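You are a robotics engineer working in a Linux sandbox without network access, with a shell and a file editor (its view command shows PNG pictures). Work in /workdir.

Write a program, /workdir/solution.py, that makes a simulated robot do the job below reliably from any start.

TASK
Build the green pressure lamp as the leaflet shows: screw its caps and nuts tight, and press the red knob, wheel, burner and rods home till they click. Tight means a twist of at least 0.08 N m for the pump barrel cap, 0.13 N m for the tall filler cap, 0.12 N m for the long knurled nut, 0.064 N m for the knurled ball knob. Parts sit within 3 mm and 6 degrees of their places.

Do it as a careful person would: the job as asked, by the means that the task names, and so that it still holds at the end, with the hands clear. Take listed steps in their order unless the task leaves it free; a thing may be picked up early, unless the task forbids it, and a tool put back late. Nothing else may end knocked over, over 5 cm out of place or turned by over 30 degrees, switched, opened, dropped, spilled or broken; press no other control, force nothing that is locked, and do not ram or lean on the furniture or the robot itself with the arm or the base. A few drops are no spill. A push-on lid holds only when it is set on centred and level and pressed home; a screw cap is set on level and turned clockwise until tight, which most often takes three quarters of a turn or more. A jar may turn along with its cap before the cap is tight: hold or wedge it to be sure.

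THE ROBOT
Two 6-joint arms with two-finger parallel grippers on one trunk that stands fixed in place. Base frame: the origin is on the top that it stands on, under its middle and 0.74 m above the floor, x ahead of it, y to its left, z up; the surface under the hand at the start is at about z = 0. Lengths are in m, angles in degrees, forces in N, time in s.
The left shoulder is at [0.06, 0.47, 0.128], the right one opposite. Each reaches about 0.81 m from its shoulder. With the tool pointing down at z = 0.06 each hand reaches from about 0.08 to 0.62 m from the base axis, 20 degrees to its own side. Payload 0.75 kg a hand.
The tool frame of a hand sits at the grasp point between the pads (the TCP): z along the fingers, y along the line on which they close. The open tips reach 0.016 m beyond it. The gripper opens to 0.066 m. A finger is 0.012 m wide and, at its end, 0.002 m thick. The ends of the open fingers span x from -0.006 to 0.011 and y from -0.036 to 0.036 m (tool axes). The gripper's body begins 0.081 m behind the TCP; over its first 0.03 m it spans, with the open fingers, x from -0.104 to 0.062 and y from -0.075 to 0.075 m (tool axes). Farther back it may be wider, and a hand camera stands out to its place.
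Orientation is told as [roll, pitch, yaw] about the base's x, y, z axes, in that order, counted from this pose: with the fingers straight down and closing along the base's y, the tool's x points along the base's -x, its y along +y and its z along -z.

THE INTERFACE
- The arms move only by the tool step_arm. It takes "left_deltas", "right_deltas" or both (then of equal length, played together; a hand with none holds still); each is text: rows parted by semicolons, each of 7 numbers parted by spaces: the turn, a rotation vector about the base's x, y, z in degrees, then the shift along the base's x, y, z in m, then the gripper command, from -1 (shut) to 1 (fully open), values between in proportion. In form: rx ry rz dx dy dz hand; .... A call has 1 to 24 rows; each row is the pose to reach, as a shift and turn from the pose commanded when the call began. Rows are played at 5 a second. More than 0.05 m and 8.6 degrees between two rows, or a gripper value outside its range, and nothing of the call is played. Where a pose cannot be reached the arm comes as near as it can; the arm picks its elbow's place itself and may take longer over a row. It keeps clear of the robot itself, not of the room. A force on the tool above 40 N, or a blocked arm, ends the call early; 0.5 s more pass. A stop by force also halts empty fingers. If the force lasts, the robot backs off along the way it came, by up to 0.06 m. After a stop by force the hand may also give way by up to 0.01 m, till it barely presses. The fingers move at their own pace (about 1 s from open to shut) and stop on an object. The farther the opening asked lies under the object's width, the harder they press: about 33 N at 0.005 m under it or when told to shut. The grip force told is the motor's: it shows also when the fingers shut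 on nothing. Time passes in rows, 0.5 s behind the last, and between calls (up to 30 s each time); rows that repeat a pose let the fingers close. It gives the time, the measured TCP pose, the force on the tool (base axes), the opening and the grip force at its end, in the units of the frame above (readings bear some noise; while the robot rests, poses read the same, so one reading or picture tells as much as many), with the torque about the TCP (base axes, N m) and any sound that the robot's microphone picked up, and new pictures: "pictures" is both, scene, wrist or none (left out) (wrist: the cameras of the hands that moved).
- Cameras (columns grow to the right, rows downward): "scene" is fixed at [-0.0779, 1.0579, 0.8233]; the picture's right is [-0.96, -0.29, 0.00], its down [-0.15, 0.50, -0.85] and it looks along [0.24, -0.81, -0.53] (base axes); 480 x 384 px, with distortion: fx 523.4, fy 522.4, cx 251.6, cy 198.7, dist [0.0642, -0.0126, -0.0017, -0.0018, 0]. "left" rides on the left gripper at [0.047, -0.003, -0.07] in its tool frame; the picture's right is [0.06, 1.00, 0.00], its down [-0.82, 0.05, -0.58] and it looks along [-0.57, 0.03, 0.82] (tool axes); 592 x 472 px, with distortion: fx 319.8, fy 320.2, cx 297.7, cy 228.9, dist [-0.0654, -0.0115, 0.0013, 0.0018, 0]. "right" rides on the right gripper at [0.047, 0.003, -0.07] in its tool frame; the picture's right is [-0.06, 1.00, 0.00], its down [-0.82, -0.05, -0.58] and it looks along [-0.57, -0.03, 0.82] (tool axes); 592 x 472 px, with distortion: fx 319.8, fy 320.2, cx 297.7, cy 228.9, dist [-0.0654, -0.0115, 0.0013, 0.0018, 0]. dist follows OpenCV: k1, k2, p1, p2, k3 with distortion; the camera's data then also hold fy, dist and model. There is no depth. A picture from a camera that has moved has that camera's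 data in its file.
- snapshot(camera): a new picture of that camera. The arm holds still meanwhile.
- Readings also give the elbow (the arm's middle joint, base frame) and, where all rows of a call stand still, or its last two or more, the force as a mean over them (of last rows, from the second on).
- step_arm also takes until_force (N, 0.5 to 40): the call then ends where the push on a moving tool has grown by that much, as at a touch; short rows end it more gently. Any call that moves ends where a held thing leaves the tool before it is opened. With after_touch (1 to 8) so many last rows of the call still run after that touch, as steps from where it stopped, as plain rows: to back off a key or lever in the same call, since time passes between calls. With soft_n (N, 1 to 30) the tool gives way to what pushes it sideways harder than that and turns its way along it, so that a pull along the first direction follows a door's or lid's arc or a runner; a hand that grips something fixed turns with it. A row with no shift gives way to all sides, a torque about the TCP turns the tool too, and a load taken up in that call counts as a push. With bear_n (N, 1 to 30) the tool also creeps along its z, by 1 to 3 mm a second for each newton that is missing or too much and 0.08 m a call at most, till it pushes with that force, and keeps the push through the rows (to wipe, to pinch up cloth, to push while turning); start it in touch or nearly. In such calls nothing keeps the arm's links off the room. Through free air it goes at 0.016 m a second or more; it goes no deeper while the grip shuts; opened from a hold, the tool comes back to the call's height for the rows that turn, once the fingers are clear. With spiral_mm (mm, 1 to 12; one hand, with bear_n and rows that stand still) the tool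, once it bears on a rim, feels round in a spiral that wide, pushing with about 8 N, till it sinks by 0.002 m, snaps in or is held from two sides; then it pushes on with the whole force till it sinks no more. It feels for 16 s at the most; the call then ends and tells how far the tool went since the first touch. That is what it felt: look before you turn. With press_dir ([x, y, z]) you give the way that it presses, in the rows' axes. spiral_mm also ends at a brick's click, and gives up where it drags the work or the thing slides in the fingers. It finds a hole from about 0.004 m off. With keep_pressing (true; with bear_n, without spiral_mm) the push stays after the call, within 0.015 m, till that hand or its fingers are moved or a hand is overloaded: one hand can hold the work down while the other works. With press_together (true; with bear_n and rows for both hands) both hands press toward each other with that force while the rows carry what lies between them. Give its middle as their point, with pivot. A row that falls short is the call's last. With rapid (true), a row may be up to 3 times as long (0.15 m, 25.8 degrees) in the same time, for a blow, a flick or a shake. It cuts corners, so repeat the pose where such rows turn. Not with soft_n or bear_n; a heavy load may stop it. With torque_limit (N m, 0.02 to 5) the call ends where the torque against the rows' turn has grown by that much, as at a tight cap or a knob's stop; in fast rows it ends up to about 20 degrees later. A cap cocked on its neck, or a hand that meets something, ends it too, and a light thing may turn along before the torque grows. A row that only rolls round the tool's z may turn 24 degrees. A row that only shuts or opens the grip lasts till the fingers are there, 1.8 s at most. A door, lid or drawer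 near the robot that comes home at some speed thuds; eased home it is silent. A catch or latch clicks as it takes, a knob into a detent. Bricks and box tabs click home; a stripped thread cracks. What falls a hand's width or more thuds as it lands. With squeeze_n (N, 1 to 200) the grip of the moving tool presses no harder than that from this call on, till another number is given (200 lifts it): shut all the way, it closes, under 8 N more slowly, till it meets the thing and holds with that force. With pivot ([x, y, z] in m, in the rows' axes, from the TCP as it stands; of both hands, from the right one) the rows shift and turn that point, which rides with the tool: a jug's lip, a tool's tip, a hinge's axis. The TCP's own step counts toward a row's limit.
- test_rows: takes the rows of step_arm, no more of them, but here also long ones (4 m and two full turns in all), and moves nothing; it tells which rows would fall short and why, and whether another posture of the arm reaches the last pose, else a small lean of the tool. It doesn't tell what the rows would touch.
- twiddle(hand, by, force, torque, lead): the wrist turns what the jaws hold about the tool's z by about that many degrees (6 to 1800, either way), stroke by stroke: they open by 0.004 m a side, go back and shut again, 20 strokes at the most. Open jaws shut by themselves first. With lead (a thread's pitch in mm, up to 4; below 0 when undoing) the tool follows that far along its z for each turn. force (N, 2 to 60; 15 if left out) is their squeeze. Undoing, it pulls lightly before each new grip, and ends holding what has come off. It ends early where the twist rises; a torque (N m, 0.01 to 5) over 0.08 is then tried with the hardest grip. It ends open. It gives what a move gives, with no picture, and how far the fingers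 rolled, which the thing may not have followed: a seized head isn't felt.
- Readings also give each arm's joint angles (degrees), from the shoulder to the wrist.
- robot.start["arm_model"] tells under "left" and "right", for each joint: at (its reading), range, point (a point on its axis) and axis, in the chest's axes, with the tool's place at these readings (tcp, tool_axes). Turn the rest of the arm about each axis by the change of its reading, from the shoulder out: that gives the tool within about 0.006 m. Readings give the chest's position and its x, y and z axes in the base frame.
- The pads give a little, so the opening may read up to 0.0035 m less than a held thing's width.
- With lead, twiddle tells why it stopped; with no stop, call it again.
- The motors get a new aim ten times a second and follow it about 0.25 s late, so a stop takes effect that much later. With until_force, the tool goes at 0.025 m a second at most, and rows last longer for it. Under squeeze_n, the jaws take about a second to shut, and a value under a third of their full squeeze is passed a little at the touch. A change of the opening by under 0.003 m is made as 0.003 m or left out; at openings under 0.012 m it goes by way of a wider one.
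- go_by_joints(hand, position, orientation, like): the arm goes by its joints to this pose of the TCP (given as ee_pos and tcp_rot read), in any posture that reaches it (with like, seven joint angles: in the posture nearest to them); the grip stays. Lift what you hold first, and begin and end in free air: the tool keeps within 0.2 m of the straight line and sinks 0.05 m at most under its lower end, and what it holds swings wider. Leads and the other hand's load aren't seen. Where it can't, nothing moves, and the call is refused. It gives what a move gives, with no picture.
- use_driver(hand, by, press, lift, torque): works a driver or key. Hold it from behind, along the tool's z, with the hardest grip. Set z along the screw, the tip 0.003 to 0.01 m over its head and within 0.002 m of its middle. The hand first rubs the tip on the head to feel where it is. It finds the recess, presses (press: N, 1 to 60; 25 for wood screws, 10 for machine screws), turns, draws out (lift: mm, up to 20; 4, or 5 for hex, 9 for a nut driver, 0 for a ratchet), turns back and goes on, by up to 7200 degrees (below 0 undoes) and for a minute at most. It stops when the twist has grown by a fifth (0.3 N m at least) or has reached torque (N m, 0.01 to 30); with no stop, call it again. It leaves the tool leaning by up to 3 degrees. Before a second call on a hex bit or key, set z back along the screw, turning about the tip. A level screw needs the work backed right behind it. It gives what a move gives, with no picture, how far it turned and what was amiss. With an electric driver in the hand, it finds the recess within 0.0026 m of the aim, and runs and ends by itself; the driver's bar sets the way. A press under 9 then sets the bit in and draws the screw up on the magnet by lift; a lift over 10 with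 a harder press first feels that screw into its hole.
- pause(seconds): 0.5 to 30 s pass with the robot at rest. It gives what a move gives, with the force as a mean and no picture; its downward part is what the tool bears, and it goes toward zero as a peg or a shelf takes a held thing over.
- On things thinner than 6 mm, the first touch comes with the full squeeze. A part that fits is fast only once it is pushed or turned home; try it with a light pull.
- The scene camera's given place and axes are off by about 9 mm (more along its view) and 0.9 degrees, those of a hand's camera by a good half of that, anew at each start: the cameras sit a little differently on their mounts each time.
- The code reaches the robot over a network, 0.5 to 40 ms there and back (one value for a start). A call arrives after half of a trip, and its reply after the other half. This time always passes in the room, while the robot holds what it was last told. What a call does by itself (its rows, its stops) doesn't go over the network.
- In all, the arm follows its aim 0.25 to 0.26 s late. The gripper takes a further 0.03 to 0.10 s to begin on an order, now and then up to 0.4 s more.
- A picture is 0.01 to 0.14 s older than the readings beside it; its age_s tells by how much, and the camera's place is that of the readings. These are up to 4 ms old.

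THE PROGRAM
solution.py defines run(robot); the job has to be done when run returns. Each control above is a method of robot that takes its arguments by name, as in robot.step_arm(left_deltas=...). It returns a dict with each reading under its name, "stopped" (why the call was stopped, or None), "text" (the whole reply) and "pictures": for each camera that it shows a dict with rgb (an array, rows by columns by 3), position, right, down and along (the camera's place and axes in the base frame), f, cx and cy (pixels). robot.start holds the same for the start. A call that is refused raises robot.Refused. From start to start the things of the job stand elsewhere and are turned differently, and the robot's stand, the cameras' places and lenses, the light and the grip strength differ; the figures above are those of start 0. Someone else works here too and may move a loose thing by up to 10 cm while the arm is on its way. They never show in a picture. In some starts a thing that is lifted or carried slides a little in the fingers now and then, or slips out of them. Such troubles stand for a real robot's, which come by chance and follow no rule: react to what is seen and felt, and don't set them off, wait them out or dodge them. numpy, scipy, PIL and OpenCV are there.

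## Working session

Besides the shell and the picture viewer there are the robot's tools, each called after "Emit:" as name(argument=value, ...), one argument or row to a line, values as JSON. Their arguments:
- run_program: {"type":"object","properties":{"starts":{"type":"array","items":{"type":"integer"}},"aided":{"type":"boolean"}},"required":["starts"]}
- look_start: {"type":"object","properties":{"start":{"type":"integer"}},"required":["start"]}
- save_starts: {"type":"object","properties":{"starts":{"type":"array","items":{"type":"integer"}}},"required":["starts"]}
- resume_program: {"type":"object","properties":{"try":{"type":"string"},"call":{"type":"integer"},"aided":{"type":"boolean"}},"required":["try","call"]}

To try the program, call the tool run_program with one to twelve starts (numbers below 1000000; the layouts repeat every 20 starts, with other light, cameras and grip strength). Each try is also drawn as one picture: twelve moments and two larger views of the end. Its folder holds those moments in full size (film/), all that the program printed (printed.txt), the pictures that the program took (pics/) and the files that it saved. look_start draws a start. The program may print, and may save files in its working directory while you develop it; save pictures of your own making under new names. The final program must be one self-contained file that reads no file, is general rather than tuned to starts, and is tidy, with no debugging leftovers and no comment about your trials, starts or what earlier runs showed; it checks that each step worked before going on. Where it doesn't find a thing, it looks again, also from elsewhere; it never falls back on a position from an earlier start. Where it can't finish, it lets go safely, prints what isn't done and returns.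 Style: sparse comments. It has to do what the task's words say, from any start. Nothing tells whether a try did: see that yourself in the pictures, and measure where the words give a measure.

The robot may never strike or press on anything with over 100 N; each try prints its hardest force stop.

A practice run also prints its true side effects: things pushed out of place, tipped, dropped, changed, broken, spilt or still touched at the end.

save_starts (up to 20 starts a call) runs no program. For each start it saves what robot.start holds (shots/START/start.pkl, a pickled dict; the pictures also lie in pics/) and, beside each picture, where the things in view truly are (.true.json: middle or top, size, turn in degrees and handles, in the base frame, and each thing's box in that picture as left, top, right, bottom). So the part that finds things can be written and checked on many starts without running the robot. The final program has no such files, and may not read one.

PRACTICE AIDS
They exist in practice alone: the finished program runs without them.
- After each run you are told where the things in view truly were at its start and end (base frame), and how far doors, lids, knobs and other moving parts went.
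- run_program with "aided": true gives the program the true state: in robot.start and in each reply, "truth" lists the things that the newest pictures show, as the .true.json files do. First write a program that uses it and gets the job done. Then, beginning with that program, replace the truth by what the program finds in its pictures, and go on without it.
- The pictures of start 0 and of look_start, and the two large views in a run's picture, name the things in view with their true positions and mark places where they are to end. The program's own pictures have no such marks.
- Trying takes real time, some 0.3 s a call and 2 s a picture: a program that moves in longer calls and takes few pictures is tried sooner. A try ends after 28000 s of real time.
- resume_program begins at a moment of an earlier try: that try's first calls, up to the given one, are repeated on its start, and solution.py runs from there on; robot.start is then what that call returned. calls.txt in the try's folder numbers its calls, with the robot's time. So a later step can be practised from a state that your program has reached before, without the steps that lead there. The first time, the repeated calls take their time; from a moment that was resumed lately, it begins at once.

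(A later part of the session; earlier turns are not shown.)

```bash
cd /workdir/dev && cat p9_grasp.py pb_job.py
```

```text
# ---------------------------------------------------------------- the leaflet (millimetres and degrees)

class Place:
    """A pose in the frame of a host. A part gets there from above, through gates: at each, a height on its own axis
    (the mouth) meets a point of another thing. A turn by period makes no difference (0: no turn does)."""

    def __init__(self, host, local, gates, period=0):
        self.host, self.local, self.period = host, local, period
        self.gates = [(mouth * MM, guide, np.array(point) * MM) for mouth, guide, point in gates]

    def pose(self, world, part=None):
        """The place in the board's frame, turned as nearly as may be like the part."""
        T = world.things[self.host].T @ self.local
        if part is None:
            return T
        R = T[:3, :3].T @ swing(part.T[:3, 2], T[:3, 2]) @ part.T[:3, :3]
        yaw = np.arctan2(R[1, 0], R[0, 0]) / DEG
        return T @ spot(0, 0, 0, self.period * round(yaw / self.period) if self.period else yaw)

    def heights(self, world):
        """How far above the place the part meets each gate."""
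        level = self.pose(world)[2, 3]
        return [apply(world.things[guide].T, point)[2] - mouth - level for mouth, guide, point in self.gates]

    def lift(self, world):
        return max(self.heights(world)) + 18 * MM


class Grip:
    """The fingers close on width, radius away from the part's axis, and reach down to the height low."""

    def __init__(self, width, low, radius=0.0):
        self.width, self.low, self.radius = width * MM, low * MM, radius * MM

    def holds(self, arm):
        return max(0.93 * self.width - 3.7 * MM, 0.8 * MM) < arm.opening < self.width + 3 * MM


class Step:
    """One part: where on the tank it is set down, and how much deeper it then goes: screwed to a twist,
    pressed with the fingers on a ledge, or by its own weight."""

    def __init__(self, name, at, gates, grip, period=0, deeper=0.0, twist=0.0, ledge=None):
        self.name, self.place, self.grip = name, Place('tank', spot(*at), gates, period), grip
        self.deeper, self.twist, self.ledge = deeper * MM, twist, ledge
        self.falls = bool(deeper and not twist and not ledge)

    def offset(self, world):
        """How far the part is from its final place: sideways, upward and in angle."""
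        part = world.things[self.name]
        d = gap(part.T, self.place.pose(world, part))
        return norm(d[:2]), d[2] + self.deeper, norm(d[3:])

    def rests(self, world):
        """Whether the part is set down in its place."""
        aside, height, angle = self.offset(world)
        return aside < 3 * MM and -3 * MM < height < 2.5 * MM + self.deeper * (not self.falls) and angle < 7 * DEG

    def settle(self, world, height):
        """Keeps what is thought of the part within the play of its place, up to a height above its final one."""
        part, play = world.things[self.name], np.r_[np.full(3, 1.2 * MM), np.full(3, 2 * DEG)]
        seat = inv(part.parent.T) @ shifted(self.place.pose(world, part), -self.deeper * Z)
        part.local, part.firm = nudge(seat, gap(part.local, seat).clip(-play, play + np.r_[height * Z, 0 * Z])), True


PUMP, FILLER, VALVE, FEED, MIDDLE = (0, -58), (0, 58), (-58, 0), (-27, 0), (0, 0)
PISTON, JET, STEM = ('plunger', (0, 0, 64.6)), ('generator', (0, 0, 82)), ('burner', (0, 0, 156.7))
STEPS = [
    Step('plunger', (*PUMP, 28.2), [(0, 'tank', (*PUMP, 76))], Grip(5.9, 52)),
    Step('pump cap', (*PUMP, 72.7), [(0, *PISTON), (11, *PISTON), (0, 'tank', (*PUMP, 76))], Grip(27, 3.5),
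         deeper=4.9, twist=0.08),
    Step('knob', (*PUMP, 87.6), [(0, *PISTON)], Grip(19.6, 3.5), deeper=1.5, ledge=Grip(0, 18.5)),
    Step('strainer', (*FILLER, 67), [(0, 'tank', (*FILLER, 79.7))], Grip(20.9, 14.5)),
    Step('wheel', (*VALVE, 78), [(0, 'tank', (*VALVE, 84))], Grip(28.3, 3.5), deeper=1.8, ledge=Grip(0, 16.8)),
    Step('filler cap', (*FILLER, 74), [(0, 'strainer', (0, 0, 20.1)), (0, 'tank', (*FILLER, 79.7))], Grip(29, 8),
         deeper=4.8, twist=0.13),
    Step('collar', (*MIDDLE, 64), [(0, 'tank', (*MIDDLE, 126)), (0, 'tank', (*MIDDLE, 92))], Grip(1.9, 32, 39.1)),
    Step('plate', (*MIDDLE, 110.2), [(0, 'tank', (*MIDDLE, 126))], Grip(2.3, 3.8, 51.8), period=360),
    Step('baffle', (*MIDDLE, 113), [(0, 'tank', (*MIDDLE, 126))], Grip(25.7, 3.8), period=360),
    Step('generator', (*FEED, 116.2), [(0, 'tank', (*FEED, 126))], Grip(5.7, 52)),
    Step('nut', (*FEED, 120), [(0, *JET), (26, *JET), (0, 'tank', (*FEED, 129))], Grip(20.6, 13),
         deeper=5.2, twist=0.12),
    Step('burner', (*MIDDLE, 115.3), [(0, 'tank', (*MIDDLE, 123.1))], Grip(5.9, 103), period=360,
         deeper=1.7, ledge=Grip(5.9, 100)),
    *[Step(f'rod {k + 1}', (*at, 114), [(0, 'plate', (*at, 12.8))], Grip(5.9, 66), deeper=1.5, ledge=Grip(4.7, 88))
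      for k, at in enumerate(BOSSES)],
    Step('globe', (*MIDDLE, 112.6), [(0, *STEM), (0, 'plate', (0, 0, 105)), (0, 'plate', (0, 0, 8.5))],
         Grip(2.6, 84, 47.8)),
    Step('ring', (*MIDDLE, 209), [(0, *STEM), (0, 'globe', (0, 0, 99))], Grip(2.1, 4, 51.8), period=90, deeper=11.7),
    Step('hood', (*MIDDLE, 205.5), [(0, *STEM), (46, *STEM)], Grip(58, 37)),
    Step('ball', (*MIDDLE, 265.6), [(0, *STEM)], Grip(25, 5), deeper=6.1, twist=0.064),
]
ROD_RACKS = [spot(*at, 12) for at in (*ROD_RACK, (-10, -255))]
RACKS = {'plunger': [HOMES['plunger']], 'burner': [HOMES['burner']], 'generator': [HOMES['generator']],
         **{f'rod {k + 1}': ROD_RACKS for k in range(4)}}
ANCHORS = np.array([(-70, -240, 0), (-70, 160, 0), (-180, -110, 0)]) * MM


def stations(world, part, lying):
    """Free places where a part can be put down, to be taken afresh."""
    others = [t for t in world.things.values() if t is not part]
    if part.name in RACKS and not lying:
        places = [Place('board', T, [(0, 'board', (*T[:2, 3] / MM, 26))]) for T in RACKS[part.name]]
        if part.name.startswith('rod'):
            places += [step.place for step in STEPS if step.name.startswith('rod') and step.name != part.name]
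        return [place for place in places if all(norm(t.T[:3, 3] - place.pose(world)[:3, 3]) > 12 * MM for t in others)]
    turns = [rot(Z * yaw * DEG) @ rot(Y * 90 * DEG) for yaw in range(0, 360, 45)] if lying else [np.eye(3)]
    cloud = (part.cloud - part.middle) @ turns[0].T
    clutter = cKDTree(np.vstack([apply(t.T, t.cloud)[:, :2] for t in others]))
    places = []
    for anchor in ANCHORS:
        spots = anchor + square(60, 10)
        room = clutter.query(spots[:, :2])[0] - norm(cloud[:, :2], axis=1).max()
        k = np.argmax(np.minimum(room, 30 * MM) - 0.15 * norm(spots - anchor, axis=1))
        for R in turns if room[k] > 8 * MM else ():
            T = frame(spots[k] + (floor(spots[k]) - cloud[:, 2].min()) * Z - R @ part.middle, R)
            places.append(Place('board', T, [(0, 'board', T[:3, 3] / MM + 6 * Z)]))
    return places


# ---------------------------------------------------------------- choosing grasps

LEANS, TURNS = np.arange(-170, 181, 10) * DEG, np.arange(24) * 15 * DEG
PAD, AXLE = np.array([2.5, 0, 9.8]) * MM, np.array([0.5, 0, 9.8]) * MM
DEPTH, TIP, PLAY = 5.5 * MM, 5.1 * MM, 4 * MM


def grasps(grip, pad=PAD):
    """The tool's poses in the part's frame, by lean, wall and turn."""
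    lean, wall, turn = np.meshgrid(LEANS, (-1, 1) if grip.radius else (0,), TURNS, indexing='ij')
    R = spins(Z, turn) @ spins(Y, np.pi - lean)
    height = grip.low + np.maximum(DEPTH * np.cos(lean) + TIP * np.abs(np.sin(lean)), 3 * MM)
    return frames(height[..., None] * Z + wall[..., None] * grip.radius * R[..., 1] - R @ pad, R)


def rate(room, T, rise, opening):
    """The cost of each tool pose, reached from rise above it; infinite where it cannot be had. Also gives the postures."""
    shape, T = T.shape[:-2], T.reshape(-1, 4, 4)
    Q = np.array([room.arm.solve(frames(T[:, :3, 3] + h * Z, T[:, :3, :3])) for h in levels(rise)])
    cost = strain(Q).max(0) + (np.arccos(-T[:, 2, 2].clip(-1, 1)) / (45 * DEG)) ** 2 + 3 * T[:, 2, 1] ** 2
    cost[(T[:, 2, 2] > -0.15) | (np.abs(T[:, 2, 1]) > 0.6) | ~(np.ptp(Q, axis=0).max(1) < 70 * DEG)] = np.inf
    tightest = np.full(len(T), 1.0)
    for postures in Q:
        k = np.flatnonzero(np.isfinite(cost) & (tightest > 1.2 * MM))
        tightest[k] = np.minimum(tightest[k], room.margins(postures[k], opening))
    cost += np.where(tightest > 1.2 * MM, 4 * np.exp(-np.abs(tightest) / (3 * MM)), np.inf)
    cost += RANDOM.random(len(cost)) * min(room.arm.world.setbacks, 3)
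    return cost.reshape(shape), Q[0].reshape(*shape, 6)


def levels(rise):
    return np.linspace(0, rise, 3 + int(rise / 0.06))


def column(arm, T, rise):
    """The postures on the way up from a tool pose."""
    return list(arm.solve(np.array([shifted(T, h * Z) for h in levels(rise)])))


def headroom(grip, part):
    """How far the hand has to rise to be clear of the part."""
    return max(0.035, apply(part.T, part.cloud)[:, 2].max() - apply(part.T, Z * grip.low)[2] + 0.018)


def reaches(arm, grip, part, pad=PAD):
    """The costs and postures of all grasps of a part where it is."""
    room = Room(arm, [arm.other], [part, arm.world.board])
    return rate(room, part.T @ grasps(grip, pad), headroom(grip, part), grip.width + 2 * PLAY)


def sweeps(cost, Q):
    """For each grasp of a cap: the cost of the best clockwise stroke that begins with it, and its angle."""
    worst, best, angle = cost, np.full(cost.shape, np.inf), np.zeros(cost.shape)
    for n in range(1, 13):
        smooth = np.abs(np.roll(Q, n, -2) - np.roll(Q, n - 1, -2)).max(-1) < 40 * DEG
        worst = np.maximum(worst, np.where(smooth, np.roll(cost, n, -1), np.inf))
        better = worst + 12 / n < best
        best, angle = np.where(better, worst + 12 / n, best), np.where(better, n * 15 * DEG, angle)
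    return best, angle


class Plan:
    """The one of the grasps G that serves best both to take a part and to put it at a place."""

    def __init__(self, arm, grip, part, place, G, picks):
        world = arm.world
        self.arm, self.place, self.lift, target = arm, place, place.lift(world), place.pose(world)
        T = target @ G
        T[~np.isfinite(picks).any(-1)] = np.nan
        room = Room(arm, [arm.other, part], [part.at(target)] * (part is not arm.held) + [world.board])
        puts, Q = rate(room, T, self.lift, grip.width + 1.5 * PLAY)
        link = np.where((np.subtract.outer(np.arange(24), np.arange(24)) * 15) % (place.period or 15), np.inf, 0)
        total = picks[..., None] + puts[..., None, :] + link
        lean, wall, first, second = np.unravel_index(total.argmin(), total.shape)
        self.cost, self.grasp = total.min(), G[lean, wall, first]
        self.target = T[lean, wall, second] @ inv(self.grasp)
        self.text = '%s to %s %s cost %.1f = %.1f + %.1f lean %.0f turn %.0f>%.0f %s' % (arm.side, place.host, pose(place.local), self.cost, picks[lean, wall, first], puts[lean, wall, second], LEANS[lean] / DEG, first * 15, second * 15, (Q[lean, wall, second] / DEG).round())  #D


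def plans(world, grip, part, places):
    """The feasible ways to get the part to one of the places, the cheapest first."""
    found = []
    for arm in world.arms if places else ():
        if part is arm.held:
            G = frames(np.zeros(3), spins(Z, TURNS))[None, None] @ inv(part.local)
            picks = np.where(TURNS, np.inf, 0)[None, None]
        elif part is not arm.other.held:
            G, picks = grasps(grip), reaches(arm, grip, part)[0]
        if part is not arm.other.held and np.isfinite(picks).any():
            found += [Plan(arm, grip, part, place, G, picks) for place in places]
    return sorted((plan for plan in found if np.isfinite(plan.cost)), key=lambda plan: plan.cost)


def choose(world, step, direct=True):
    """The plan that takes the part to its place or, where no good grasp serves for that, to a station on the way."""
    part = world.things[step.name]
    found = plans(world, step.grip, part, [step.place] * direct)[:1]
    for lying, good in ((False, 7), (True, 12))[:2 - (part.name == 'burner')]:
        if any(plan.cost < good for plan in found):
            break
        for plan in plans(world, step.grip, part, stations(world, part, lying)):
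            if any(other.cost < max(good, plan.cost + 3) for other in found):
                break
            world.things[step.name] = ghost = part.at(plan.target)
            onward = plans(world, step.grip, ghost, [step.place])
            world.things[step.name] = part
            plan.cost += 1 + (onward[0].cost if onward else 50)
            found.append(plan)
    if not found:
        raise Trouble(f'no grasp serves for the {step.name}')
    say('  plan', step.name, min(found, key=lambda plan: plan.cost).text, 'total %.1f' % min(plan.cost for plan in found))  #D
    return min(found, key=lambda plan: plan.cost)


def watch(arm, part, poses, grasp, opening, postures):
    """Brings the idle arm to where it best sees the part, held at the poses, clear of the other arm's postures."""
    worker, stages = arm.other, []

    def insight(eye, q, ghost, hiding):
        view = copy.copy(eye.view)
        view.T = eye.posed(q)[0] @ eye.mount
        edges = Edges(view, [ghost], hiding, 6.0)
        J = np.c_[edges.push, np.cross(edges.P - ghost.T[:3, 3], edges.push)]
        return J.T @ J * 15 / (len(J) + 40)

    def doubt(q):
        fingers = arm.bulk(q, OPEN)[:2]
        variances = [np.diag(np.linalg.inv(known + insight(arm, q, ghost, scene + fingers)))
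                     for ghost, scene, known in stages]
        return np.average(np.sqrt(variances) @ np.r_[np.array([1, 1, 0.4]) / MM, np.array([0.4, 0.4, 0]) / DEG],
                          weights=weights)

    for T in poses:
        ghost, q = part.at(T), worker.solve(T @ grasp)
        scene = [t for t in arm.world.things.values() if t is not part] + [ghost] + worker.bulk(q, opening)
        stages.append((ghost, scene, np.linalg.inv(spread(2, 4)) + 0.1 * insight(worker, q, ghost, scene[:-2])))
    weights = (3, 1)[:len(poses)]
    target = np.average([apply(T, 0.7 * part.middle) for T in poses], 0, weights)
    room, tried = Room(arm, postures=postures), []
    for distances in ((0.14, 0.18, 0.24, 0.33), (0.4, 0.48)):
        Q, _, far, roll = sights(arm, target, np.array(distances) + part.sizes.max() / 2, (14, 26, 38, 52))
        cost = 0.1 * np.abs(roll) + 0.3 * strain(Q) + 0.1 * norm((Q - arm.q) * STRAIN, axis=1)
        order = np.argsort(cost + 3 * far + RANDOM.random(len(Q)))[:900]
        for k in np.array_split(order, len(order) // 30 + 1):
            if len(tried) < 50:
                tried += [(cost[i] + doubt(Q[i]), i) for i in k[room.margins(Q[k], OPEN) > WIDE + 8 * MM]]
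        if tried:
            say('  watch', len(tried), 'best %.2f' % min(tried)[0], 'own %.2f' % cost[min(tried)[1]], 'far %.2f' % far[min(tried)[1]])  #D
            return travel(arm, Q[min(tried)[1]], OPEN)
    say('  watch PARKED')  #D
    park(arm)


# ---------------------------------------------------------------- the job

TRIES = 10


def free_hand(arm, step):
    """Gets the hand out of whatever it was at. What it holds is put down at a station, or else right where it is."""
    world, part, grip = arm.world, arm.held, step.grip
    relax(arm)
    if part is not None and grip.holds(arm):
        try:
            line(arm, shifted(arm.T, (unthread(world, step) + 1 * MM) * Z), 8 * MM)
            return move(world, step, choose(world, step, direct=False))
        except Trouble:
            if arm.held is not None and grip.holds(arm):
                lower(arm, shifted(arm.T, -arm.T[2, 3] * Z), PAD)
                release(arm, grip, world.board)
    if arm.held is not None:
        arm.held = None
        world.lose(part)
    if arm.hand < -0.99:
        arm.grip(arm.opening + 1.5 * PLAY)
    if Room(arm).margins(arm.q[None], arm.opening)[0] < 0.7 * WIDE:
        withdraw(arm)


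def set_in(world, step):
    """Takes the part a stage nearer to its place; returns whether it rests there."""
    if step.name not in world.things:
        seek(world, step)
    part = world.things[step.name]
    if not part.firm or (part.T[2, 2] < 0.9 and part.parent is None):
        inspect(world, part)
    if step.rests(world):
        return True
    move(world, step, choose(world, step))
    part.firm = part.firm and (step.rests(world) or part.parent is world.board)
    return part.firm and step.rests(world)


def advance(world, step):
    """Does the next thing for this part; returns whether the part is done."""
    if step.ledge and world.clicked() and step.name in world.things:
        world.fixed.add(step.name)
    if step.name not in world.fixed and not set_in(world, step):
        return False
    step.settle(world, step.deeper)
    if step.twist:
        screw(world, step)
    elif step.ledge and not world.clicked():
        press(world, step)
    step.settle(world, 0)
    return True


def build_in(world, step):
    world.sounds.clear()
    world.setbacks = 0
    for _ in range(TRIES):
        try:
            if advance(world, step):
                return True
        except world.troubles as trouble:
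            print(f'{step.name}: {trouble}')
            say('TROUBLE', trouble, '' if isinstance(trouble, Trouble) else traceback.format_exc())  #D
            world.setbacks += 1
            world.kit[step.name].firm = False
            for arm in sorted(world.arms, key=lambda arm: arm.held is None):
                with contextlib.suppress(*world.troubles):
                    free_hand(arm, step)
    return False


def run(robot):
    world, todo = World(robot), list(STEPS)
    try:
        survey(world)
        while todo and build_in(world, todo[0]):
            todo.pop(0)
    except world.troubles as trouble:
        print(trouble)
    for arm in world.arms:
        with contextlib.suppress(*world.troubles):
            park(arm)
    print('Not done: ' + ', '.join(step.name for step in todo) if todo else 'The lamp is built.')
```

```bash
cd /workdir/dev && cat pa_hands.py; cat params.json | tr -d '\n ' | head -c 3500
```

```text
# ---------------------------------------------------------------- handling

GIVE = 1 / np.array([60, 265, 300, 15, 45, 15])


def slippage(arm, shift, turn):
    """How a held part may have slid and swung between the pads."""
    L = lever(PAD - arm.held.local[:3, 3])
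    return L @ spread(shift * np.array([1, 0.1, 1]), turn * np.array([0.25, 1, 0.15])) @ L.T


def observe(arm, part, near, far, shove=0):
    """Looks at a part with both cameras; the tank may have been shoved by some millimetres."""
    world = arm.world
    views = [world.snap(arm.other), world.snap(arm)]
    if shove:
        world.jostle(shove)
        track(views, world.things['tank'], spread(0, 0), spread([7, 7, 0], [0, 0, 6]))
    for view in views:
        view.placed = world.register(view)
    if part is arm.held:
        world.fit(views[:1], arm.fingers, 0.45, spread(0.2, 0.2))
    found = track(views, part, near, far)
    say('   observe', part.name, found, pose(part.T), 'local', pose(part.local))  #D
    return found


def check_load(arm, grip, scale=0.3, swings=()):
    """Finds how the part lies in the fingers; it may have swung by some of the angles."""
    world, part = arm.world, arm.held
    if not grip.holds(arm):
        raise Trouble(f'the {part.name} has slipped out')
    if observe(arm, part, slippage(arm, scale, 1.5 * scale), slippage(arm, 5, 10)) or not len(swings):
        return
    views, known = [arm.other.view, arm.view], [t for t in world.things.values() if t is not part]
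    ghosts = [part.at(arm.T @ frame(PAD, rot(Y * angle)) @ shifted(part.local, -PAD)) for angle in swings]
    shares = [share * count / (count + 10) for share, count in (polish(g, views, known, spread(3, 5)) for g in ghosts)]
    say('   swings', np.array(shares))  #D
    if max(shares) > enough(part.name):
        part.local = inv(arm.T) @ ghosts[np.argmax(shares)].T
        track(views, part, slippage(arm, 1.5, 3) + spread(0.5, 1), slippage(arm, 5, 10))


def approach(arm, grip, part, grasp, seated=False):
    """Brings the open fingers round the part."""
    travel(arm, arm.solve(shifted(part.T @ grasp, headroom(grip, part) * Z)), min(grip.width + 2 * PLAY, OPEN))
    view, far = look(arm), spread([6, 6, 0.5], np.array([2, 2, 8]) + 5 * np.abs(part.T[:3, 2]))
    if not seated and not track([view], part, spread([0.7, 0.7, 0.2], 0.7), far):
        arm.world.lose(part)
        raise Trouble(f'the {part.name} is not where it was')
    line(arm, shifted(part.T @ grasp, 15 * MM * Z))
    track([look(arm)], part, spread(0.2, 0.2), spread([1, 1, 0.3], 0.5) if seated else spread([2, 2, 0.3], 1))
    steer(arm, shifted(part.T @ grasp, 10 * MM * Z), PAD, 2, 3 * MM)
    goal = shifted(part.T @ grasp, -1.2 * MM * Z)
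    if lower(arm, goal, PAD) > 3.5 * MM:
        raise Trouble(f'the fingers do not get round the {part.name}')
    if arm.force[2] < 7:
        steer(arm, goal, PAD, 2)
    say('   at grasp', pose(inv(part.T @ grasp) @ arm.T))  #D


def close(arm, grip, part):
    arm.grip(0)
    say('   gripped', 'opening %.1f' % (arm.opening / MM), arm.force)  #D
    if grip.width and not grip.holds(arm):
        raise Trouble(f'the {part.name} is not between the fingers')


def unthread(world, step):
    """How far the part has to rise to be clear of the lamp."""
    d = world.things[step.name].T[:3, 3] - step.place.pose(world)[:3, 3]
    return max(step.place.lift(world) - d[2], 0) * (norm(d[:2]) < 15 * MM)


def take(arm, step, part, grasp):
    """Grips the part and lifts it."""
    approach(arm, step.grip, part, grasp)
    close(arm, step.grip, part)
    local, rise = inv(arm.T) @ part.T, max(headroom(step.grip, part), unthread(arm.world, step))
    arm.held, part.firm = part, False
    part.local = shifted(local, -Y * apply(local, apply(grasp, PAD))[1])
    arm.world.put(part.name, part.local, slippage(arm, 1, 2) + spread(0.3, 0.7), arm)
    line(arm, shifted(arm.T, rise * Z), 8 * MM)


def relax(arm):
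    """Takes the push out of the joints."""
    arm.send([chain(arm.q + arm.lag(arm.q)[0])[0]])
    arm.slack = np.zeros(6)


def release(arm, grip, host):
    part = arm.held
    relax(arm)
    T = part.T
    arm.grip(grip.width + 1.5 * PLAY)
    arm.held = None
    arm.world.put(part.name, inv(host.T) @ T, spread(1, 2), host)


def bring(arm, grip, place, falls):
    """Takes the held part through its gates and down to its place."""
    world, part = arm.world, arm.held

    def over(height):
        R = place.pose(world, part)[:3, :3]
        return frame(apply(world.things[guide].T, point) + (height - mouth) * Z, R) @ inv(part.local)

    def tip():
        return apply(part.local, mouth * Z)

    for k, (mouth, guide, point) in enumerate(place.gates):
        for height in (9 * MM, 4.5 * MM):
            if above(arm, over(height), tip()) > -1.5 * MM or not k:
                if k:
                    lower(arm, over(height), tip())
                else:
                    line(arm, over(np.clip(above(arm, over(0), tip()), height, height + 3 * MM)), 8 * MM)
                steer(arm, over(height), tip(), 2, 2 * MM)
                check_load(arm, grip)
        room, last = place.heights(world)[k], k == len(place.gates) - 1
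        for attempt in range(6):
            aside = heading(2.4 * attempt) * 0.45 * MM * max(attempt - 1, 0) ** 0.7
            steer(arm, shifted(over(2 * MM), aside), tip())
            say('   gate', k, pose(part.T), 'off', (apply(arm.T, tip()) - apply(over(0), tip())) / MM)  #D
            short = lower(arm, shifted(over(-room - 6 * MM if last else -3 * MM), aside), tip()) - 6 * MM * last
            say('   down', pose(part.T), 'short %.1f' % (short / MM), arm.force)  #D
            if short < (min(0.5 * room, 3 * MM) if last else 1.5 * MM) + 3 * MM * falls:
                break
            relax(arm)
            world.jostle(1)
            line(arm, shifted(arm.T, (5 * MM - above(arm, over(0), tip())) * Z), 6 * MM)
            check_load(arm, grip, 1)
        else:
            raise Trouble(f'the {part.name} does not go on')
    world.jostle(0.7)


def move(world, step, plan):
    """Takes the part, unless it is in hand already, and puts it at the plan's place."""
    arm, grip, part, swings = plan.arm, step.grip, world.things[step.name], np.arange(-60, 61, 10) * DEG

    def post_watcher():
        gates = plan.place.heights(world)
        stages = [shifted(plan.target, h * Z) for h in (gates[-1] + 6 * MM, gates[0] * (len(gates) > 1))]
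        postures = column(arm, plan.target @ plan.grasp, plan.lift) + column(arm, part.T @ plan.grasp, headroom(grip, part))
        watch(arm.other, part, stages, plan.grasp, grip.width, postures)

    post_watcher()
    if arm.held is None:
        take(arm, step, part, plan.grasp)
        check_load(arm, grip, 1, swings)
    for _ in range(3):
        slid = gap(inv(part.local), plan.grasp)
        if norm(slid[:3]) > 5 * MM or norm(slid[3:]) > 8 * DEG:
            plan = choose(world, step)
            post_watcher()
        before = part.local
        travel(arm, arm.solve(shifted(plan.target, plan.lift * Z) @ inv(part.local)))
        check_load(arm, grip, 1, swings)
        if norm(gap(inv(part.local), inv(before))[:3]) < 4 * MM:
            break
    falls = step.falls and plan.place is step.place
    bring(arm, grip, plan.place, falls)
    release(arm, grip, world.things[plan.place.host])
    if falls:
        part.local = shifted(part.local, -step.offset(world)[1] * Z)
    withdraw(arm)
    part.firm = observe(arm, part, spread(0.3, 0.5), spread([4, 4, 2 + 5 * falls], 4))


# ---------------------------------------------------------------- pressing and screwing

STIFF, FIRM, SPARE = 0.07, 0.1, 0.085


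def get_hold(world, grip, part, turning):
    """Brings the arm that suits best round a part that rests in its place. Gives it, its grasp and its stroke."""
    choices, pad = [], AXLE if turning else PAD
    for arm in world.arms:
        cost, Q = reaches(arm, grip, part, pad)
        cost, angle = sweeps(cost + 3 * (LEANS != 0)[:, None, None], Q) if turning else (
            cost + np.abs(LEANS)[:, None, None] / (15 * DEG), np.zeros(cost.shape))
        k = np.unravel_index(cost.argmin(), cost.shape)
        say('  hold', arm.side, 'cost %.1f lean %.0f turn %.0f angle %.0f' % (cost[k], LEANS[k[0]] / DEG, k[2] * 15, angle[k] / DEG), Q[k] / DEG)  #D
        choices.append((cost[k], arm, grasps(grip, pad)[k], angle[k]))
    cost, arm, grasp, angle = min(choices, key=lambda choice: choice[0])
    if not np.isfinite(cost):
        raise Trouble(f'neither arm can get at the {part.name}')
    postures = [arm.solve(part.T @ frame(R=rot(-Z * a)) @ grasp) for a in np.linspace(0, angle, 7)]
    watch(arm.other, part, [part.T], grasp, grip.width, postures + column(arm, part.T @ grasp, headroom(grip, part)))
    approach(arm, grip, part, grasp, True)
    return arm, grasp, angle


def press(world, step):
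    """Pushes the part down, ever harder, until it clicks."""
    part, grip = world.things[step.name], step.ledge
    arm, grasp, _ = get_hold(world, grip, part, False)
    close(arm, grip, part)
    lower(arm, shifted(part.T @ grasp, -8 * MM * Z), PAD)
    middle, play = arm.lag(arm.q)
    lead, start = middle - np.sign(arm.J[2]) * play * [0, 1, 1, 0, 0, 0], arm.T
    for force in range(6, 50, 3):
        arm.send([chain(arm.q + lead - force * GIVE * arm.J[2])[0]])
        say('     press', force, (apply(arm.T, PAD) - apply(start, PAD)) / MM, arm.force, (angles(arm.command) - arm.q) / DEG, world.sounds)  #D
        if world.clicked() or norm(arm.force) > 35 or norm(apply(arm.T, PAD) - apply(start, PAD)) > 14 * MM:
            break
    relax(arm)
    arm.grip(grip.width + 1.5 * PLAY)
    withdraw(arm)
    step.settle(world, step.deeper * (not world.clicked()))
    observe(arm, part, spread([0.3, 0.3, 1], 1), spread(1, 2), 1.5)
    if not world.clicked():
        raise Trouble(f'the {part.name} does not click')


class Stroke:
    """One turn of the hand about a cap's upright axis, with the last joint alone where the tool stands upright."""

    def __init__(self, arm, axis):
        self.arm, self.axis, self.start, self.q = arm, axis, arm.T, arm.q
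        self.straight, self.angle = arm.T[2, 2] < -0.995, 0.0

    def turned(self):
        return self.arm.q[5] - self.q[5] if self.straight else -rotvec(self.arm.T[:3, :3] @ self.start[:3, :3].T)[2]

    def twist(self):
        """The torque that the hand turns with, beyond its joints' friction."""
        return -self.arm.moment @ self.arm.reading[:3, 2] - 0.05 if self.straight else self.arm.moment[2] - 0.13

    def to(self, angle, pace=8 * DEG, **options):
        """Turns clockwise to an angle from the start; returns whether the hand was let through."""
        arm = self.arm
        turns = np.linspace(self.angle, angle, 2 + int(abs(angle - self.angle) / pace))
        if self.straight:
            free = arm.send([arm.command @ frame(R=rot(Z * (a - self.angle))) for a in turns[1:]], **options)
        else:
            turns = np.linspace(self.angle, angle, 3 + int(abs(angle - self.angle) / (2.5 * DEG)))
            Q = arm.solve(np.array([frame(self.axis, rot(-Z * a)) @ shifted(self.start, -self.axis) for a in turns]))
            if not np.isfinite(Q).all():
                raise Trouble(f'the {arm.side} arm cannot turn that far')
            free = arm.follow(Q + np.linspace(arm.q - Q[0], 0, len(Q)), pace=min(pace, 7.5 * DEG), **options)
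        self.angle = angle if free else self.turned()
        say('     turn', free, '%.1f %.1f' % (self.angle / DEG, self.turned() / DEG), apply(arm.T, AXLE) / MM, arm.force, 'twist %.2f op %.1f' % (self.twist(), arm.opening / MM), truly())  #D
        return free

    def tighten(self, angle, pace, twist, stiff):
        """Turns fast while the cap runs freely, then in small steps until it bears well over the twist or the fingers
        slide on it. Returns the most that it bore."""
        last, most, slow, strained = 0.0, 0.0, 5 * stiff, 0
        while self.angle < angle + (5 if slow else -1) * DEG and strained < 8 and most < twist + SPARE:
            if slow:
                self.to(self.angle + 1.5 * DEG)
            elif not self.to(min(self.angle + 16 * pace, angle), pace, torque_limit=0.11):
                slow = 6
            last, most = self.twist(), max(most, (last + self.twist()) / 2)
            slow = max(slow - 1, 4 * (last > STIFF))
            strained += most > max(twist, FIRM)
        return most


def screw(world, step):
    """Turns the part clockwise, stroke by stroke, until it is down and bears its twist."""
    part, tank, grip = world.things[step.name], world.things['tank'], step.grip
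    arm, grasp, angle = get_hold(world, grip, part, True)
    borne, held = 0.0, 0
    for _ in range(int(10 * 2 * np.pi / angle)):
        close(arm, grip, part)
        world.fixed.add(step.name)
        stroke, low = Stroke(arm, part.T[:3, 3]), step.offset(world)[1] < 1.4 * MM
        borne = stroke.tighten(angle, (4 if low else 14) * DEG, step.twist, borne > STIFF)
        held += borne > max(step.twist, FIRM)
        tight = held == 3 or borne > step.twist + SPARE
        relax(arm)
        arm.grip(grip.width + 1.5 * PLAY)
        observe(arm, part, spread([0.2, 0.2, 0.8], [0.3, 0.3, 0]), spread([1, 1, 2], [1, 1, 0]), 1 + (borne > STIFF))
        step.settle(world, step.deeper)
        say('   stroke', tight, 'borne %.2f' % borne, pose(part.local), 'tank', pose(tank.T))  #D
        if tight:
            break
        stroke.to(0, 22 * DEG)
        # The tank creeps along with the cap; gripping a little to one side draws it back.
        back = np.cross(part.T[:3, 3] - tank.T[:3, 3], Z) * np.clip(rotvec(tank.T[:3, :3])[2] / 4, -DEG, DEG)
        steer(arm, shifted(part.T @ grasp, back - 1 * MM * Z), AXLE, 3)
    withdraw(arm)
    observe(arm, part, spread(0.5, 0.5), spread([1, 1, 2], 1))
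    if not tight or step.offset(world)[1] > 2 * MM:
        raise Trouble(f'the {part.name} is not tight')
{"ba_R":12.61,"ba_h":22.27,"ba_r":8.04,"bb_r":6.3,"bf_R":36.85,"bf_Ri":9.57,"bf_Ro":12.87,"bf_h":10.57,"bf_s":6.69,"bf_t":1.13,"bf_z2":2.77,"bf_z3":2.42,"bl":318.68,"bo_R":6.11,"bo_d":42.03,"bo_h":12.75,"bo_r":2.94,"bu_R":7.88,"bu_cr":2.94,"bu_cy":26.05,"bu_cz":92.7,"bu_h":156.66,"bu_l":42.4,"bu_m0":44.65,"bu_m1":46.11,"bu_mr":10.55,"bu_r":5.85,"bu_r0":5.81,"bu_sR":8.23,"bu_sr":2.94,"bu_sz":78.53,"bu_w":15.05,"bu_x":-13.98,"bu_z0":10.67,"bu_z1":13.78,"bu_zb":89.44,"bu_zt":96.27,"bw":819.02,"bx":29.61,"cl_a":120.0,"cl_d":85.96,"cl_l":33.15,"cl_w":14.31,"cl_z":23.37,"co_R":40.09,"co_h":45.76,"co_r":38.2,"ct_R":8.79,"ct_r":5.94,"ct_z":123.12,"f_t":0.65,"f_xb":-1.6,"f_xb2":-21.43,"f_xf":8.68,"f_xf2":20.17,"f_y0":-0.05,"f_yb":5.54,"f_yo":24.15,"fc_R":14.49,"fc_h":21.15,"fn_R":11.17,"fn_r":8.11,"fn_z":79.73,"gb_r":3.4,"ge_R":5.25,"ge_h":81.92,"ge_r":2.85,"ge_t":1.22,"ge_z0":11.59,"ge_z1":12.86,"ge_z2":76.84,"gl_R":49.2,"gl_h":99,"gl_r":46.51,"hd_R":65.42,"hd_h":52.7,"hd_r":3.89,"hd_r1":26,"hd_r2":28.96,"hd_r3":8.44,"hd_z0":8.0,"hd_z1":8.6,"hd_z2":24.6,"hd_z3":47.6,"hd_z4":48.3,"nu_R":10.3,"nu_b":6.0,"nu_h":30.0,"nu_r":3.3,"pb_r":8.04,"pc_R":13.5,"pc_h":14.12,"pc_r":3.5,"peg_r":5.43,"peg_z":22.28,"pg_F":7.24,"pg_R":7.5,"pg_c":7.0,"pg_h":64.61,"pg_r":2.96,"pg_z0":32.95,"pg_z1":36.15,"pl_R":66.97,"pl_Ri":50.7,"pl_Ro":52.96,"pl_c":9.74,"pl_h":8.45,"pl_s":6.65,"pl_t":2.45,"pn_R":9.93,"pn_r":7.4,"pn_z":75.98,"rail_l":127.11,"rail_w":4.24,"rail_y":25.99,"rb_r":3.7,"rg_R":66.94,"rg_Ri":50.79,"rg_Ro":52.88,"rg_h":9.79,"rg_r":3.3,"rg_t":2.71,"rk_R":9.79,"rk_h":14.53,"ro_R":5.26,"ro_h":93.79,"ro_r":2.96,"ro_r2":2.33,"ro_t":0.85,"ro_z0":81.8,"ro_z1":84.8,"ro_z2":90.86,"sR":33.99,"sb_r":8.05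,"sn_R":10.45,"sn_b":7.28,"sn_h":20.1,"sn_r":7.38,"sn_z":13.01,"st_R":5.77,"st_r":3.09,"st_z":126.01,"sz":68.66,"tR":78.1,"tR2":77.22,"tR3":75.61,"tz1":52.0,"tz2":57.58,"tz3":60.59,"tz4":61.2,"v_R":7.46,"v_r":3.31,"v_z":76.02,"v_z2":83.98,"wh_R":14.14,"wh_h":12.79,"f_z":15.29,"f_sx":24.5,"f_sy":28.0,"f_sz":-41.0,"bu_ce":25.78,"ba_b":7.39,"bu_m2":8.59,"bu_m3":50.01,"bu_m4":10.94,"bu_m5":8.9,"bu_m6":78.57,"ba_R0":10.79,"ba_R2":12.02,"hd_f":44}
```

```bash
cd /workdir/dev && cat dbg.py exp9.py off.py replay.py; cat /tmp/seg; cat ed.py
```

```text
# ---- development logging
import os, pickle, time, traceback, sys
np.set_printoptions(precision=2, suppress=True, linewidth=200)
START = int(os.getcwd().split('start')[-1]) if 'start' in os.getcwd() else -1
OUT, LOG = open('out.txt', 'w'), open('log.pkl', 'wb')
LIMIT = 1e9
class TimeUp(Exception): pass
class Rec:
    def __init__(s, robot):
        s.r, s.start, s.Refused, s.n, s.clock = robot, robot.start, robot.Refused, 0, 0
    def __getattr__(s, name):
        def f(**k):
            if s.clock > LIMIT: raise TimeUp()
            try: r = getattr(s.r, name)(**k)
            except s.Refused as e:
                say('REFUSED', name, e); pickle.dump((name, k, str(e)), LOG); raise
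            s.n += 1; s.clock = r.get('clock', s.clock); s.truth = r.get('truth')
            pickle.dump((name, k, {**r, 'pictures': {c: {a: b for a, b in p.items() if a != 'rgb'} for c, p in (r.get('pictures') or {}).items()}}), LOG); LOG.flush()
            extra = [l for l in r.get('text', '').split('\n') if l and not l.startswith(('clock', 'left', 'right', 'chest'))]
            if name != 'snapshot' and (extra or r.get('stopped')): say('   >>', name, r.get('stopped'), '|'.join(extra)[:400])
            return r
        return f
REC = None
def say(*a): print('%d/%.0f' % (REC.n, REC.clock) if REC else '', *a, file=OUT, flush=True)
KEY = {'pump cap': 'pump barrel cap', 'filler cap': 'tall filler cap', 'nut': 'long knurled nut', 'ball': 'knurled ball knob'}
NOW = None
def truly():
    return [(t['yaw'], t['centre'][2]) for t in getattr(REC, 'truth', None) or [] if t['name'] == KEY.get(NOW)] if REC and 'truth' in vars(REC) else ''
def pose(T): return '(%.1f %.1f %.1f|%.1f %.1f %.1f)' % (*T[:3, 3] / MM, *rotvec(T[:3, :3]) / DEG)
_fit = World.fit
def fit_logged(self, views, things, *a, **k):
    before = [t.T for t in things]; cam = views[0].arm.camera()
    q = _fit(self, views, things, *a, **k)
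    say('  fit', ''.join(v.arm.side[0] + str(v.n) for v in views), [t.name for t in things] if len(things) < 4 else len(things), '%.2f' % q, self.count, 'cam %.1f' % (norm(gap(cam, views[0].T)[:3]) / MM),
        ' '.join('%s %.1f' % (t.name, norm(gap(t.T, b)[:3]) / MM) for t, b in zip(things, before) if norm(gap(t.T, b)[:3]) > .5 * MM))
    note(self, views, things, q)
    return q
def note(self, views, things, q):
    for view in views: pickle.dump(('fit', view.n, dict(side=view.arm.side, T=view.arm.camera(), q=q, hand={a.side: (a.T, a.opening) for a in self.arms}, fitted=[t.name for t in things], things={n: t.T for n, t in self.things.items()})), LOG)
_track = track
def track(views, part, *a):
    r = _track(views, part, *a); note(views[0].arm.world, views, [part], r); return r
World.fit = fit_logged
_snap = World.snap
def snap_logged(self, arm):
    view = _snap(self, arm); view.n = REC.n; return view
World.snap = snap_logged
def wrap_run(f):
    def run(robot):
        global REC
        REC = Rec(robot); t0 = time.time()
        pickle.dump(('start', None, {**robot.start, 'pictures': {c: {a: b for a, b in p.items() if a != 'rgb'} for c, p in robot.start['pictures'].items()}}), LOG)
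        try: f(REC)
        except Exception: say(traceback.format_exc())
        say('END wall %.0f cpu %.0f' % (time.time() - t0, time.process_time())); LOG.flush()
    return run
def report(world):
    import json, glob
    NAMES={'leather-cupped plunger':'plunger','fuel strainer':'strainer','perforated collar':'collar','burner plate':'plate','brass heat baffle':'baffle','straight generator':'generator','clean glass globe':'globe','frame top ring':'ring','green enamel hood':'hood','pump barrel cap':'pump cap','red pump knob':'knob','tall filler cap':'filler cap','black valve handwheel':'wheel','long knurled nut':'nut','twin-mantle burner':'burner'}
    tr = {NAMES.get(t['name']): np.array(t['centre']) for f in glob.glob(f'/workdir/shots/{START%20}/pics/*.true.json') for t in json.load(open(f))['things']}
    org = np.r_[tr['plate'][:2] - [.11, .175], 0]
    say('SURVEY', ' '.join('%s:%s' % (n, 'MISSING' if n not in world.things else '%.0f' % (norm(apply(world.things[n].T, (world.things[n].cloud.max(0) + world.things[n].cloud.min(0)) / 2) - tr[n] + org) / MM) if n in tr else pose(world.things[n].T)) for n in ZONES))

import io, glob
class _P(pickle.Pickler):
    def persistent_id(s, o):
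        if isinstance(o, Rec): return 'robot'
        if isinstance(o, type) and globals().get(o.__name__) is o and o.__module__ == Rec.__module__: return o.__name__
class _U(pickle.Unpickler):
    def persistent_load(s, k): return REC if k == 'robot' else globals()[k]
def checkpoint(world, tag):
    data = dict(P=world.P, members=[m.side if isinstance(m, Arm) else m.name for m in world.members],
                arms={a.side: {k: v for k, v in vars(a).items() if k not in ('world', 'other', 'fingers', 'held', 'body', 'forearm', 'view')} for a in world.arms},
                things={n: (t.local, None if t.parent is None else t.parent.name, t.slot, t.firm) for n, t in world.kit.items()}, known=list(world.things))
    pickle.dump(data, open('ck_%.1f.pkl' % REC.clock, 'wb')); say('CHECKPOINT', tag)
def restore(robot):
    f = sorted(glob.glob('/workdir/runs/*_start%d/ck_%.1f.pkl' % (START, robot.start['clock'])))[-1]
    d = pickle.load(open(f, 'rb')); world = World.__new__(World)
    world.robot, world.P, world.sounds = robot, d['P'], []
    world.troubles, world.last_seen, world.fixed, world.setbacks = (Trouble, robot.Refused, ValueError), {}, set(), 0
    world.board = Thing('board', SHAPES['board'])
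    world.kit = {name: Thing(name, SHAPES[name.rstrip(' 1234')]) for name in ('tank', *PARTS)}
    for n, (local, parent, slot, firm) in d['things'].items():
        t = world.kit[n]; t.local, t.parent, t.slot, t.firm = local, world.kit.get(parent, world.board if parent == 'board' else None), slot, firm
    world.things = {n: world.kit.get(n, world.board) for n in d['known']}
    world.arms = [Arm.__new__(Arm), Arm.__new__(Arm)]; world.left, world.right = world.arms
    for a, side, o in zip(world.arms, ('left', 'right'), world.arms[::-1]):
        vars(a).update(d['arms'][side]); a.world, a.other, a.held = world, o, None
        a.fingers = [Thing('finger', FINGERS[k], frame(k * Y * a.opening / 2), parent=a) for k in (-1, 1)]
        a.body, a.forearm = Thing('hand', HAND, parent=a), Thing('forearm', FOREARM)
    for a in world.arms: world.snap(a)
    world.members = [getattr(world, n) if n in ('left', 'right') else world.kit[n] for n in d['members']]
    say('RESTORED', f); return world
def begin(robot):
    if robot.start['clock'] > 1: return restore(robot)
    world = World(robot); survey(world); report(world); checkpoint(world, 'survey'); return world
STEP = {s.name: s for s in STEPS}
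def do(world, names):
    global NOW
    for n in names:
        NOW = n; say('STEP', n); t0 = REC.clock
        ok = build_in(world, STEP[n])
        say('RESULT', n, ok, '%.0fs' % (REC.clock - t0), pose(world.things[n].local) if n in world.things else 'lost', world.sounds)
        if not any(a.held for a in world.arms): checkpoint(world, n)
        if not ok: return False
    return True
ALL = [s.name for s in STEPS]
TRIES = 6
LIMIT = 2700
def run(robot):
    world = begin(robot)
    do(world, ALL)
    for a in world.arms: park(a)
run = wrap_run(run)
import pickle,json,sys,os,time,glob
sys.path.insert(0,'/workdir/dev')
import build
say=truly=lambda *a:None
def pose(T): return '(%.1f %.1f %.1f|%.1f %.1f %.1f)' % (*T[:3, 3] / MM, *rotvec(T[:3, :3]) / DEG)
exec(build.source())
from sheet import sheet
if os.path.exists('/tmp/a.png'): os.remove('/tmp/a.png')
np.set_printoptions(precision=2,suppress=True,linewidth=200)
class Fake:
    class Refused(Exception): pass
    def __init__(s,start): s.start=start;s.now=start
    def step_arm(s,**k): return s.now
    def snapshot(s,camera): return s.now
def draw(view,E,k=1,crop=None,col=(255,0,255),gam=.8):
    im=(255*(view.rgb[:,:,::-1].clip(0,255)/255)**gam).astype(np.uint8)
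    im=cv2.resize(im,None,fx=k,fy=k,interpolation=cv2.INTER_CUBIC)
    if E is not None:
        u,v=view.pixels(E.uv)
        for a,b in zip((u+.5)*k-.5,(v+.5)*k-.5): cv2.circle(im,(int(a*16),int(b*16)),int(11 if k<3 else 18),col,-1,cv2.LINE_AA,4)
    if crop is not None:
        c=np.array(view.pixels(view.project(np.array([crop[0]]))))[:,0]*k; h=crop[1]
        im=cv2.getRectSubPix(im,(2*h,2*h),(float(c[0]),float(c[1])))
    return im[::-1,::-1]
NAMES={'leather-cupped plunger':'plunger','fuel strainer':'strainer','perforated collar':'collar','burner plate':'plate','brass heat baffle':'baffle','straight generator':'generator','clean glass globe':'globe','frame top ring':'ring','green enamel hood':'hood','pump barrel cap':'pump cap','red pump knob':'knob','tall filler cap':'filler cap','black valve handwheel':'wheel','long knurled nut':'nut','twin-mantle burner':'burner','frame rod':'rod'}
def truth_of(st):
    o={}
    for f in glob.glob(f'/workdir/shots/{st%20}/pics/*.true.json'):
        j=json.load(open(f))
        for t in (j if isinstance(j,list) else j.get('things',j.get('truth'))): o[NAMES.get(t['name'],t['name'])]=t
    return o
def origin(tr): return np.array([tr['plate']['centre'][0]-.110,tr['plate']['centre'][1]-.175,0])
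def load_log(run):
    d=glob.glob(f'/workdir/runs/{run}')[0];f=open(d+'/log.pkl','rb');L=[]
    try:
        while 1: L.append(pickle.load(f))
    except (EOFError,pickle.UnpicklingError): pass
    calls={};fits={};n=0
    for a,b,c in L:
        if a=='start': calls[0]=('start',{},c)
        elif a=='fit': fits.setdefault(b,[]).append(c)
        elif a!='note' and not isinstance(c,str): n+=1;calls[n]=(a,b,c)
    return d,calls,fits
def pic(d,calls,n,cam=None):
    P=calls[n][2]['pictures'];cam=cam or list(P)[0]
    k=sum(cam in calls[i][2]['pictures'] for i in range(n))
    F=sorted(glob.glob(f'{d}/pics/*_{cam}.png'),key=lambda f:int(os.path.basename(f).split('_')[0]))
    return {**P[cam],'rgb':cv2.imread(F[k])[:,:,::-1]}
def logged_view(d,calls,fits,n,k=-1):
    f=fits[n][k];v=View(pic(d,calls,n),f['T'],(4.78,.235,-.415));v.n=n;v.side=f['side']
    v.things={m:Thing(m,SHAPES[m.rstrip(' 1234')],T) for m,T in f['things'].items()}
    v.fingers=[Thing('finger',FINGERS[s],T@frame(s*Y*o/2)) for T,o in f['hand'].values() for s in(-1,1)]
    v.scene=[*v.things.values(),*v.fingers];v.fitted=f['fitted'];return v
def show(items,cols=3,k=1,crop=None,only=None,plain=False):
    ims=[];lab=[]
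    for run,ns in items:
        d,calls,fits=load_log(run)
        for n in ns:
            if n in fits:
                v=logged_view(d,calls,fits,n);th=[t for t in v.scene if only is None or t.name in only]
                c=None if crop is None else ((apply(v.things[crop[0]].T,np.array(crop[1])*MM) if isinstance(crop[0],str) else np.array(crop[1])*MM),crop[2])
                if plain: ims.append(draw(v,None,k,c));lab.append(n)
                ims.append(draw(v,Edges(v,th,v.scene,4),k,c))
            else: ims.append(pic(d,calls,n)['rgb'][::-1,::-1,::-1])
            lab.append(f'{run[-3:]} {n}')
    sheet(ims,cols,labels=lab)
class Replay:
    class Refused(Exception): pass
    def __init__(s,run):
        s.d,s.calls,s.fits=load_log(run);s.n=0;s.start=s.calls[0][2]
    def next_view(s,w):
        while s.n+1 in s.calls:
            a,k,r=s.calls[s.n+1]
            if a=='snapshot':
                v=w.snap(w.left if k['camera']=='left' else w.right);v.n=s.n;return v
            w.call('step_arm')
    def step_arm(s,**k): s.n+=1;return s.calls[s.n][2]
    def snapshot(s,camera): s.n+=1;return {'pictures':{camera:pic(s.d,s.calls,s.n)}}
def joint_log(run,side,n0,n1):
    d,calls,fits=load_log(run)
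    rb=Fake(calls[0][2]);w=World(rb);a=getattr(w,side);cmd=None;D=[]
    for n in range(1,n1+1):
        name,k,r=calls[n]
        if name=='snapshot': continue
        if name=='go_by_joints' and k['hand']==side: cmd=shifted(read_pose(k['position'],k['orientation']),-a.shoulder)
        elif k.get(side+'_deltas') and cmd is not None:
            R=np.array(k[side+'_deltas'].split(';')[-1].split(),float);cmd=nudge(cmd,np.r_[R[3:6],R[:3]*DEG])
        else: continue
        a.read(r)
        if cmd is not None and n>=n0:
            T,J=jacobian(a.q);D.append(np.r_[n,(angles(cmd)-a.q)/DEG,J.T@np.r_[a.force,a.moment],a.force,a.reading[2,3]*1e3,a.q/DEG,r[side+'_grip_force']])
    return np.array(D)
def snaps(run,a,b,side=None):
    d,calls,fits=load_log(run)
    return [n for n in calls if a<=n<=b and calls[n][0]=='snapshot' and (side is None or calls[n][1]['camera'][0]==side)]
"""replay(run, n, hook): re-runs the run's own solution.py on its logged replies and calls hook(G, world) before call n+1."""
import off,os,sys,pickle,gc
from off import load_log,pic
class Stop(BaseException): pass
def replay(run,upto):
    d,calls,fits=load_log(run);st=d.split('start')[-1];os.makedirs('/tmp/rp_start'+st,exist_ok=True);os.chdir('/tmp/rp_start'+st)
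    class R:
        class Refused(Exception): pass
        n=0;stop=upto
        start={**calls[0][2],'pictures':{c:pic(d,calls,0,c) for c in calls[0][2]['pictures']}}
        def __getattr__(s,name):
            def f(**k):
                if s.n>=s.stop: raise Stop
                s.n+=1;a,kk,r=calls[s.n];assert a==name,(s.n,a,name)
                return {**r,'pictures':{k['camera']:pic(d,calls,s.n)}} if name=='snapshot' else r
            return f
    G={'__name__':'sol'};exec(open(d+'/solution.py').read(),G);rb=R()
    G['checkpoint']=lambda *a:None
    b=G['begin'];W=[]
    G['begin']=lambda r:(W.append(b(r)),W[0])[1]
    try: G['run'](rb)
    except Stop: pass
    return G,W[0],rb
#!/bin/bash
awk -v a="STEP $2\$" '$0~a{f=1;next} /STEP /{f=0} f' /workdir/runs/${R:-013}_start$1/out.txt
def sub(f,a,b,n=1):
    s=open(f).read(); assert s.count(a)>=1,(f,a); open(f,'w').write(s.replace(a,b) if n==0 else s.replace(a,b,n))
def between(f,a,b,new):
    s=open(f).read(); i=s.index(a); j=s.index(b,i) if b else len(s); open(f,'w').write(s[:i]+new+s[j:])
```

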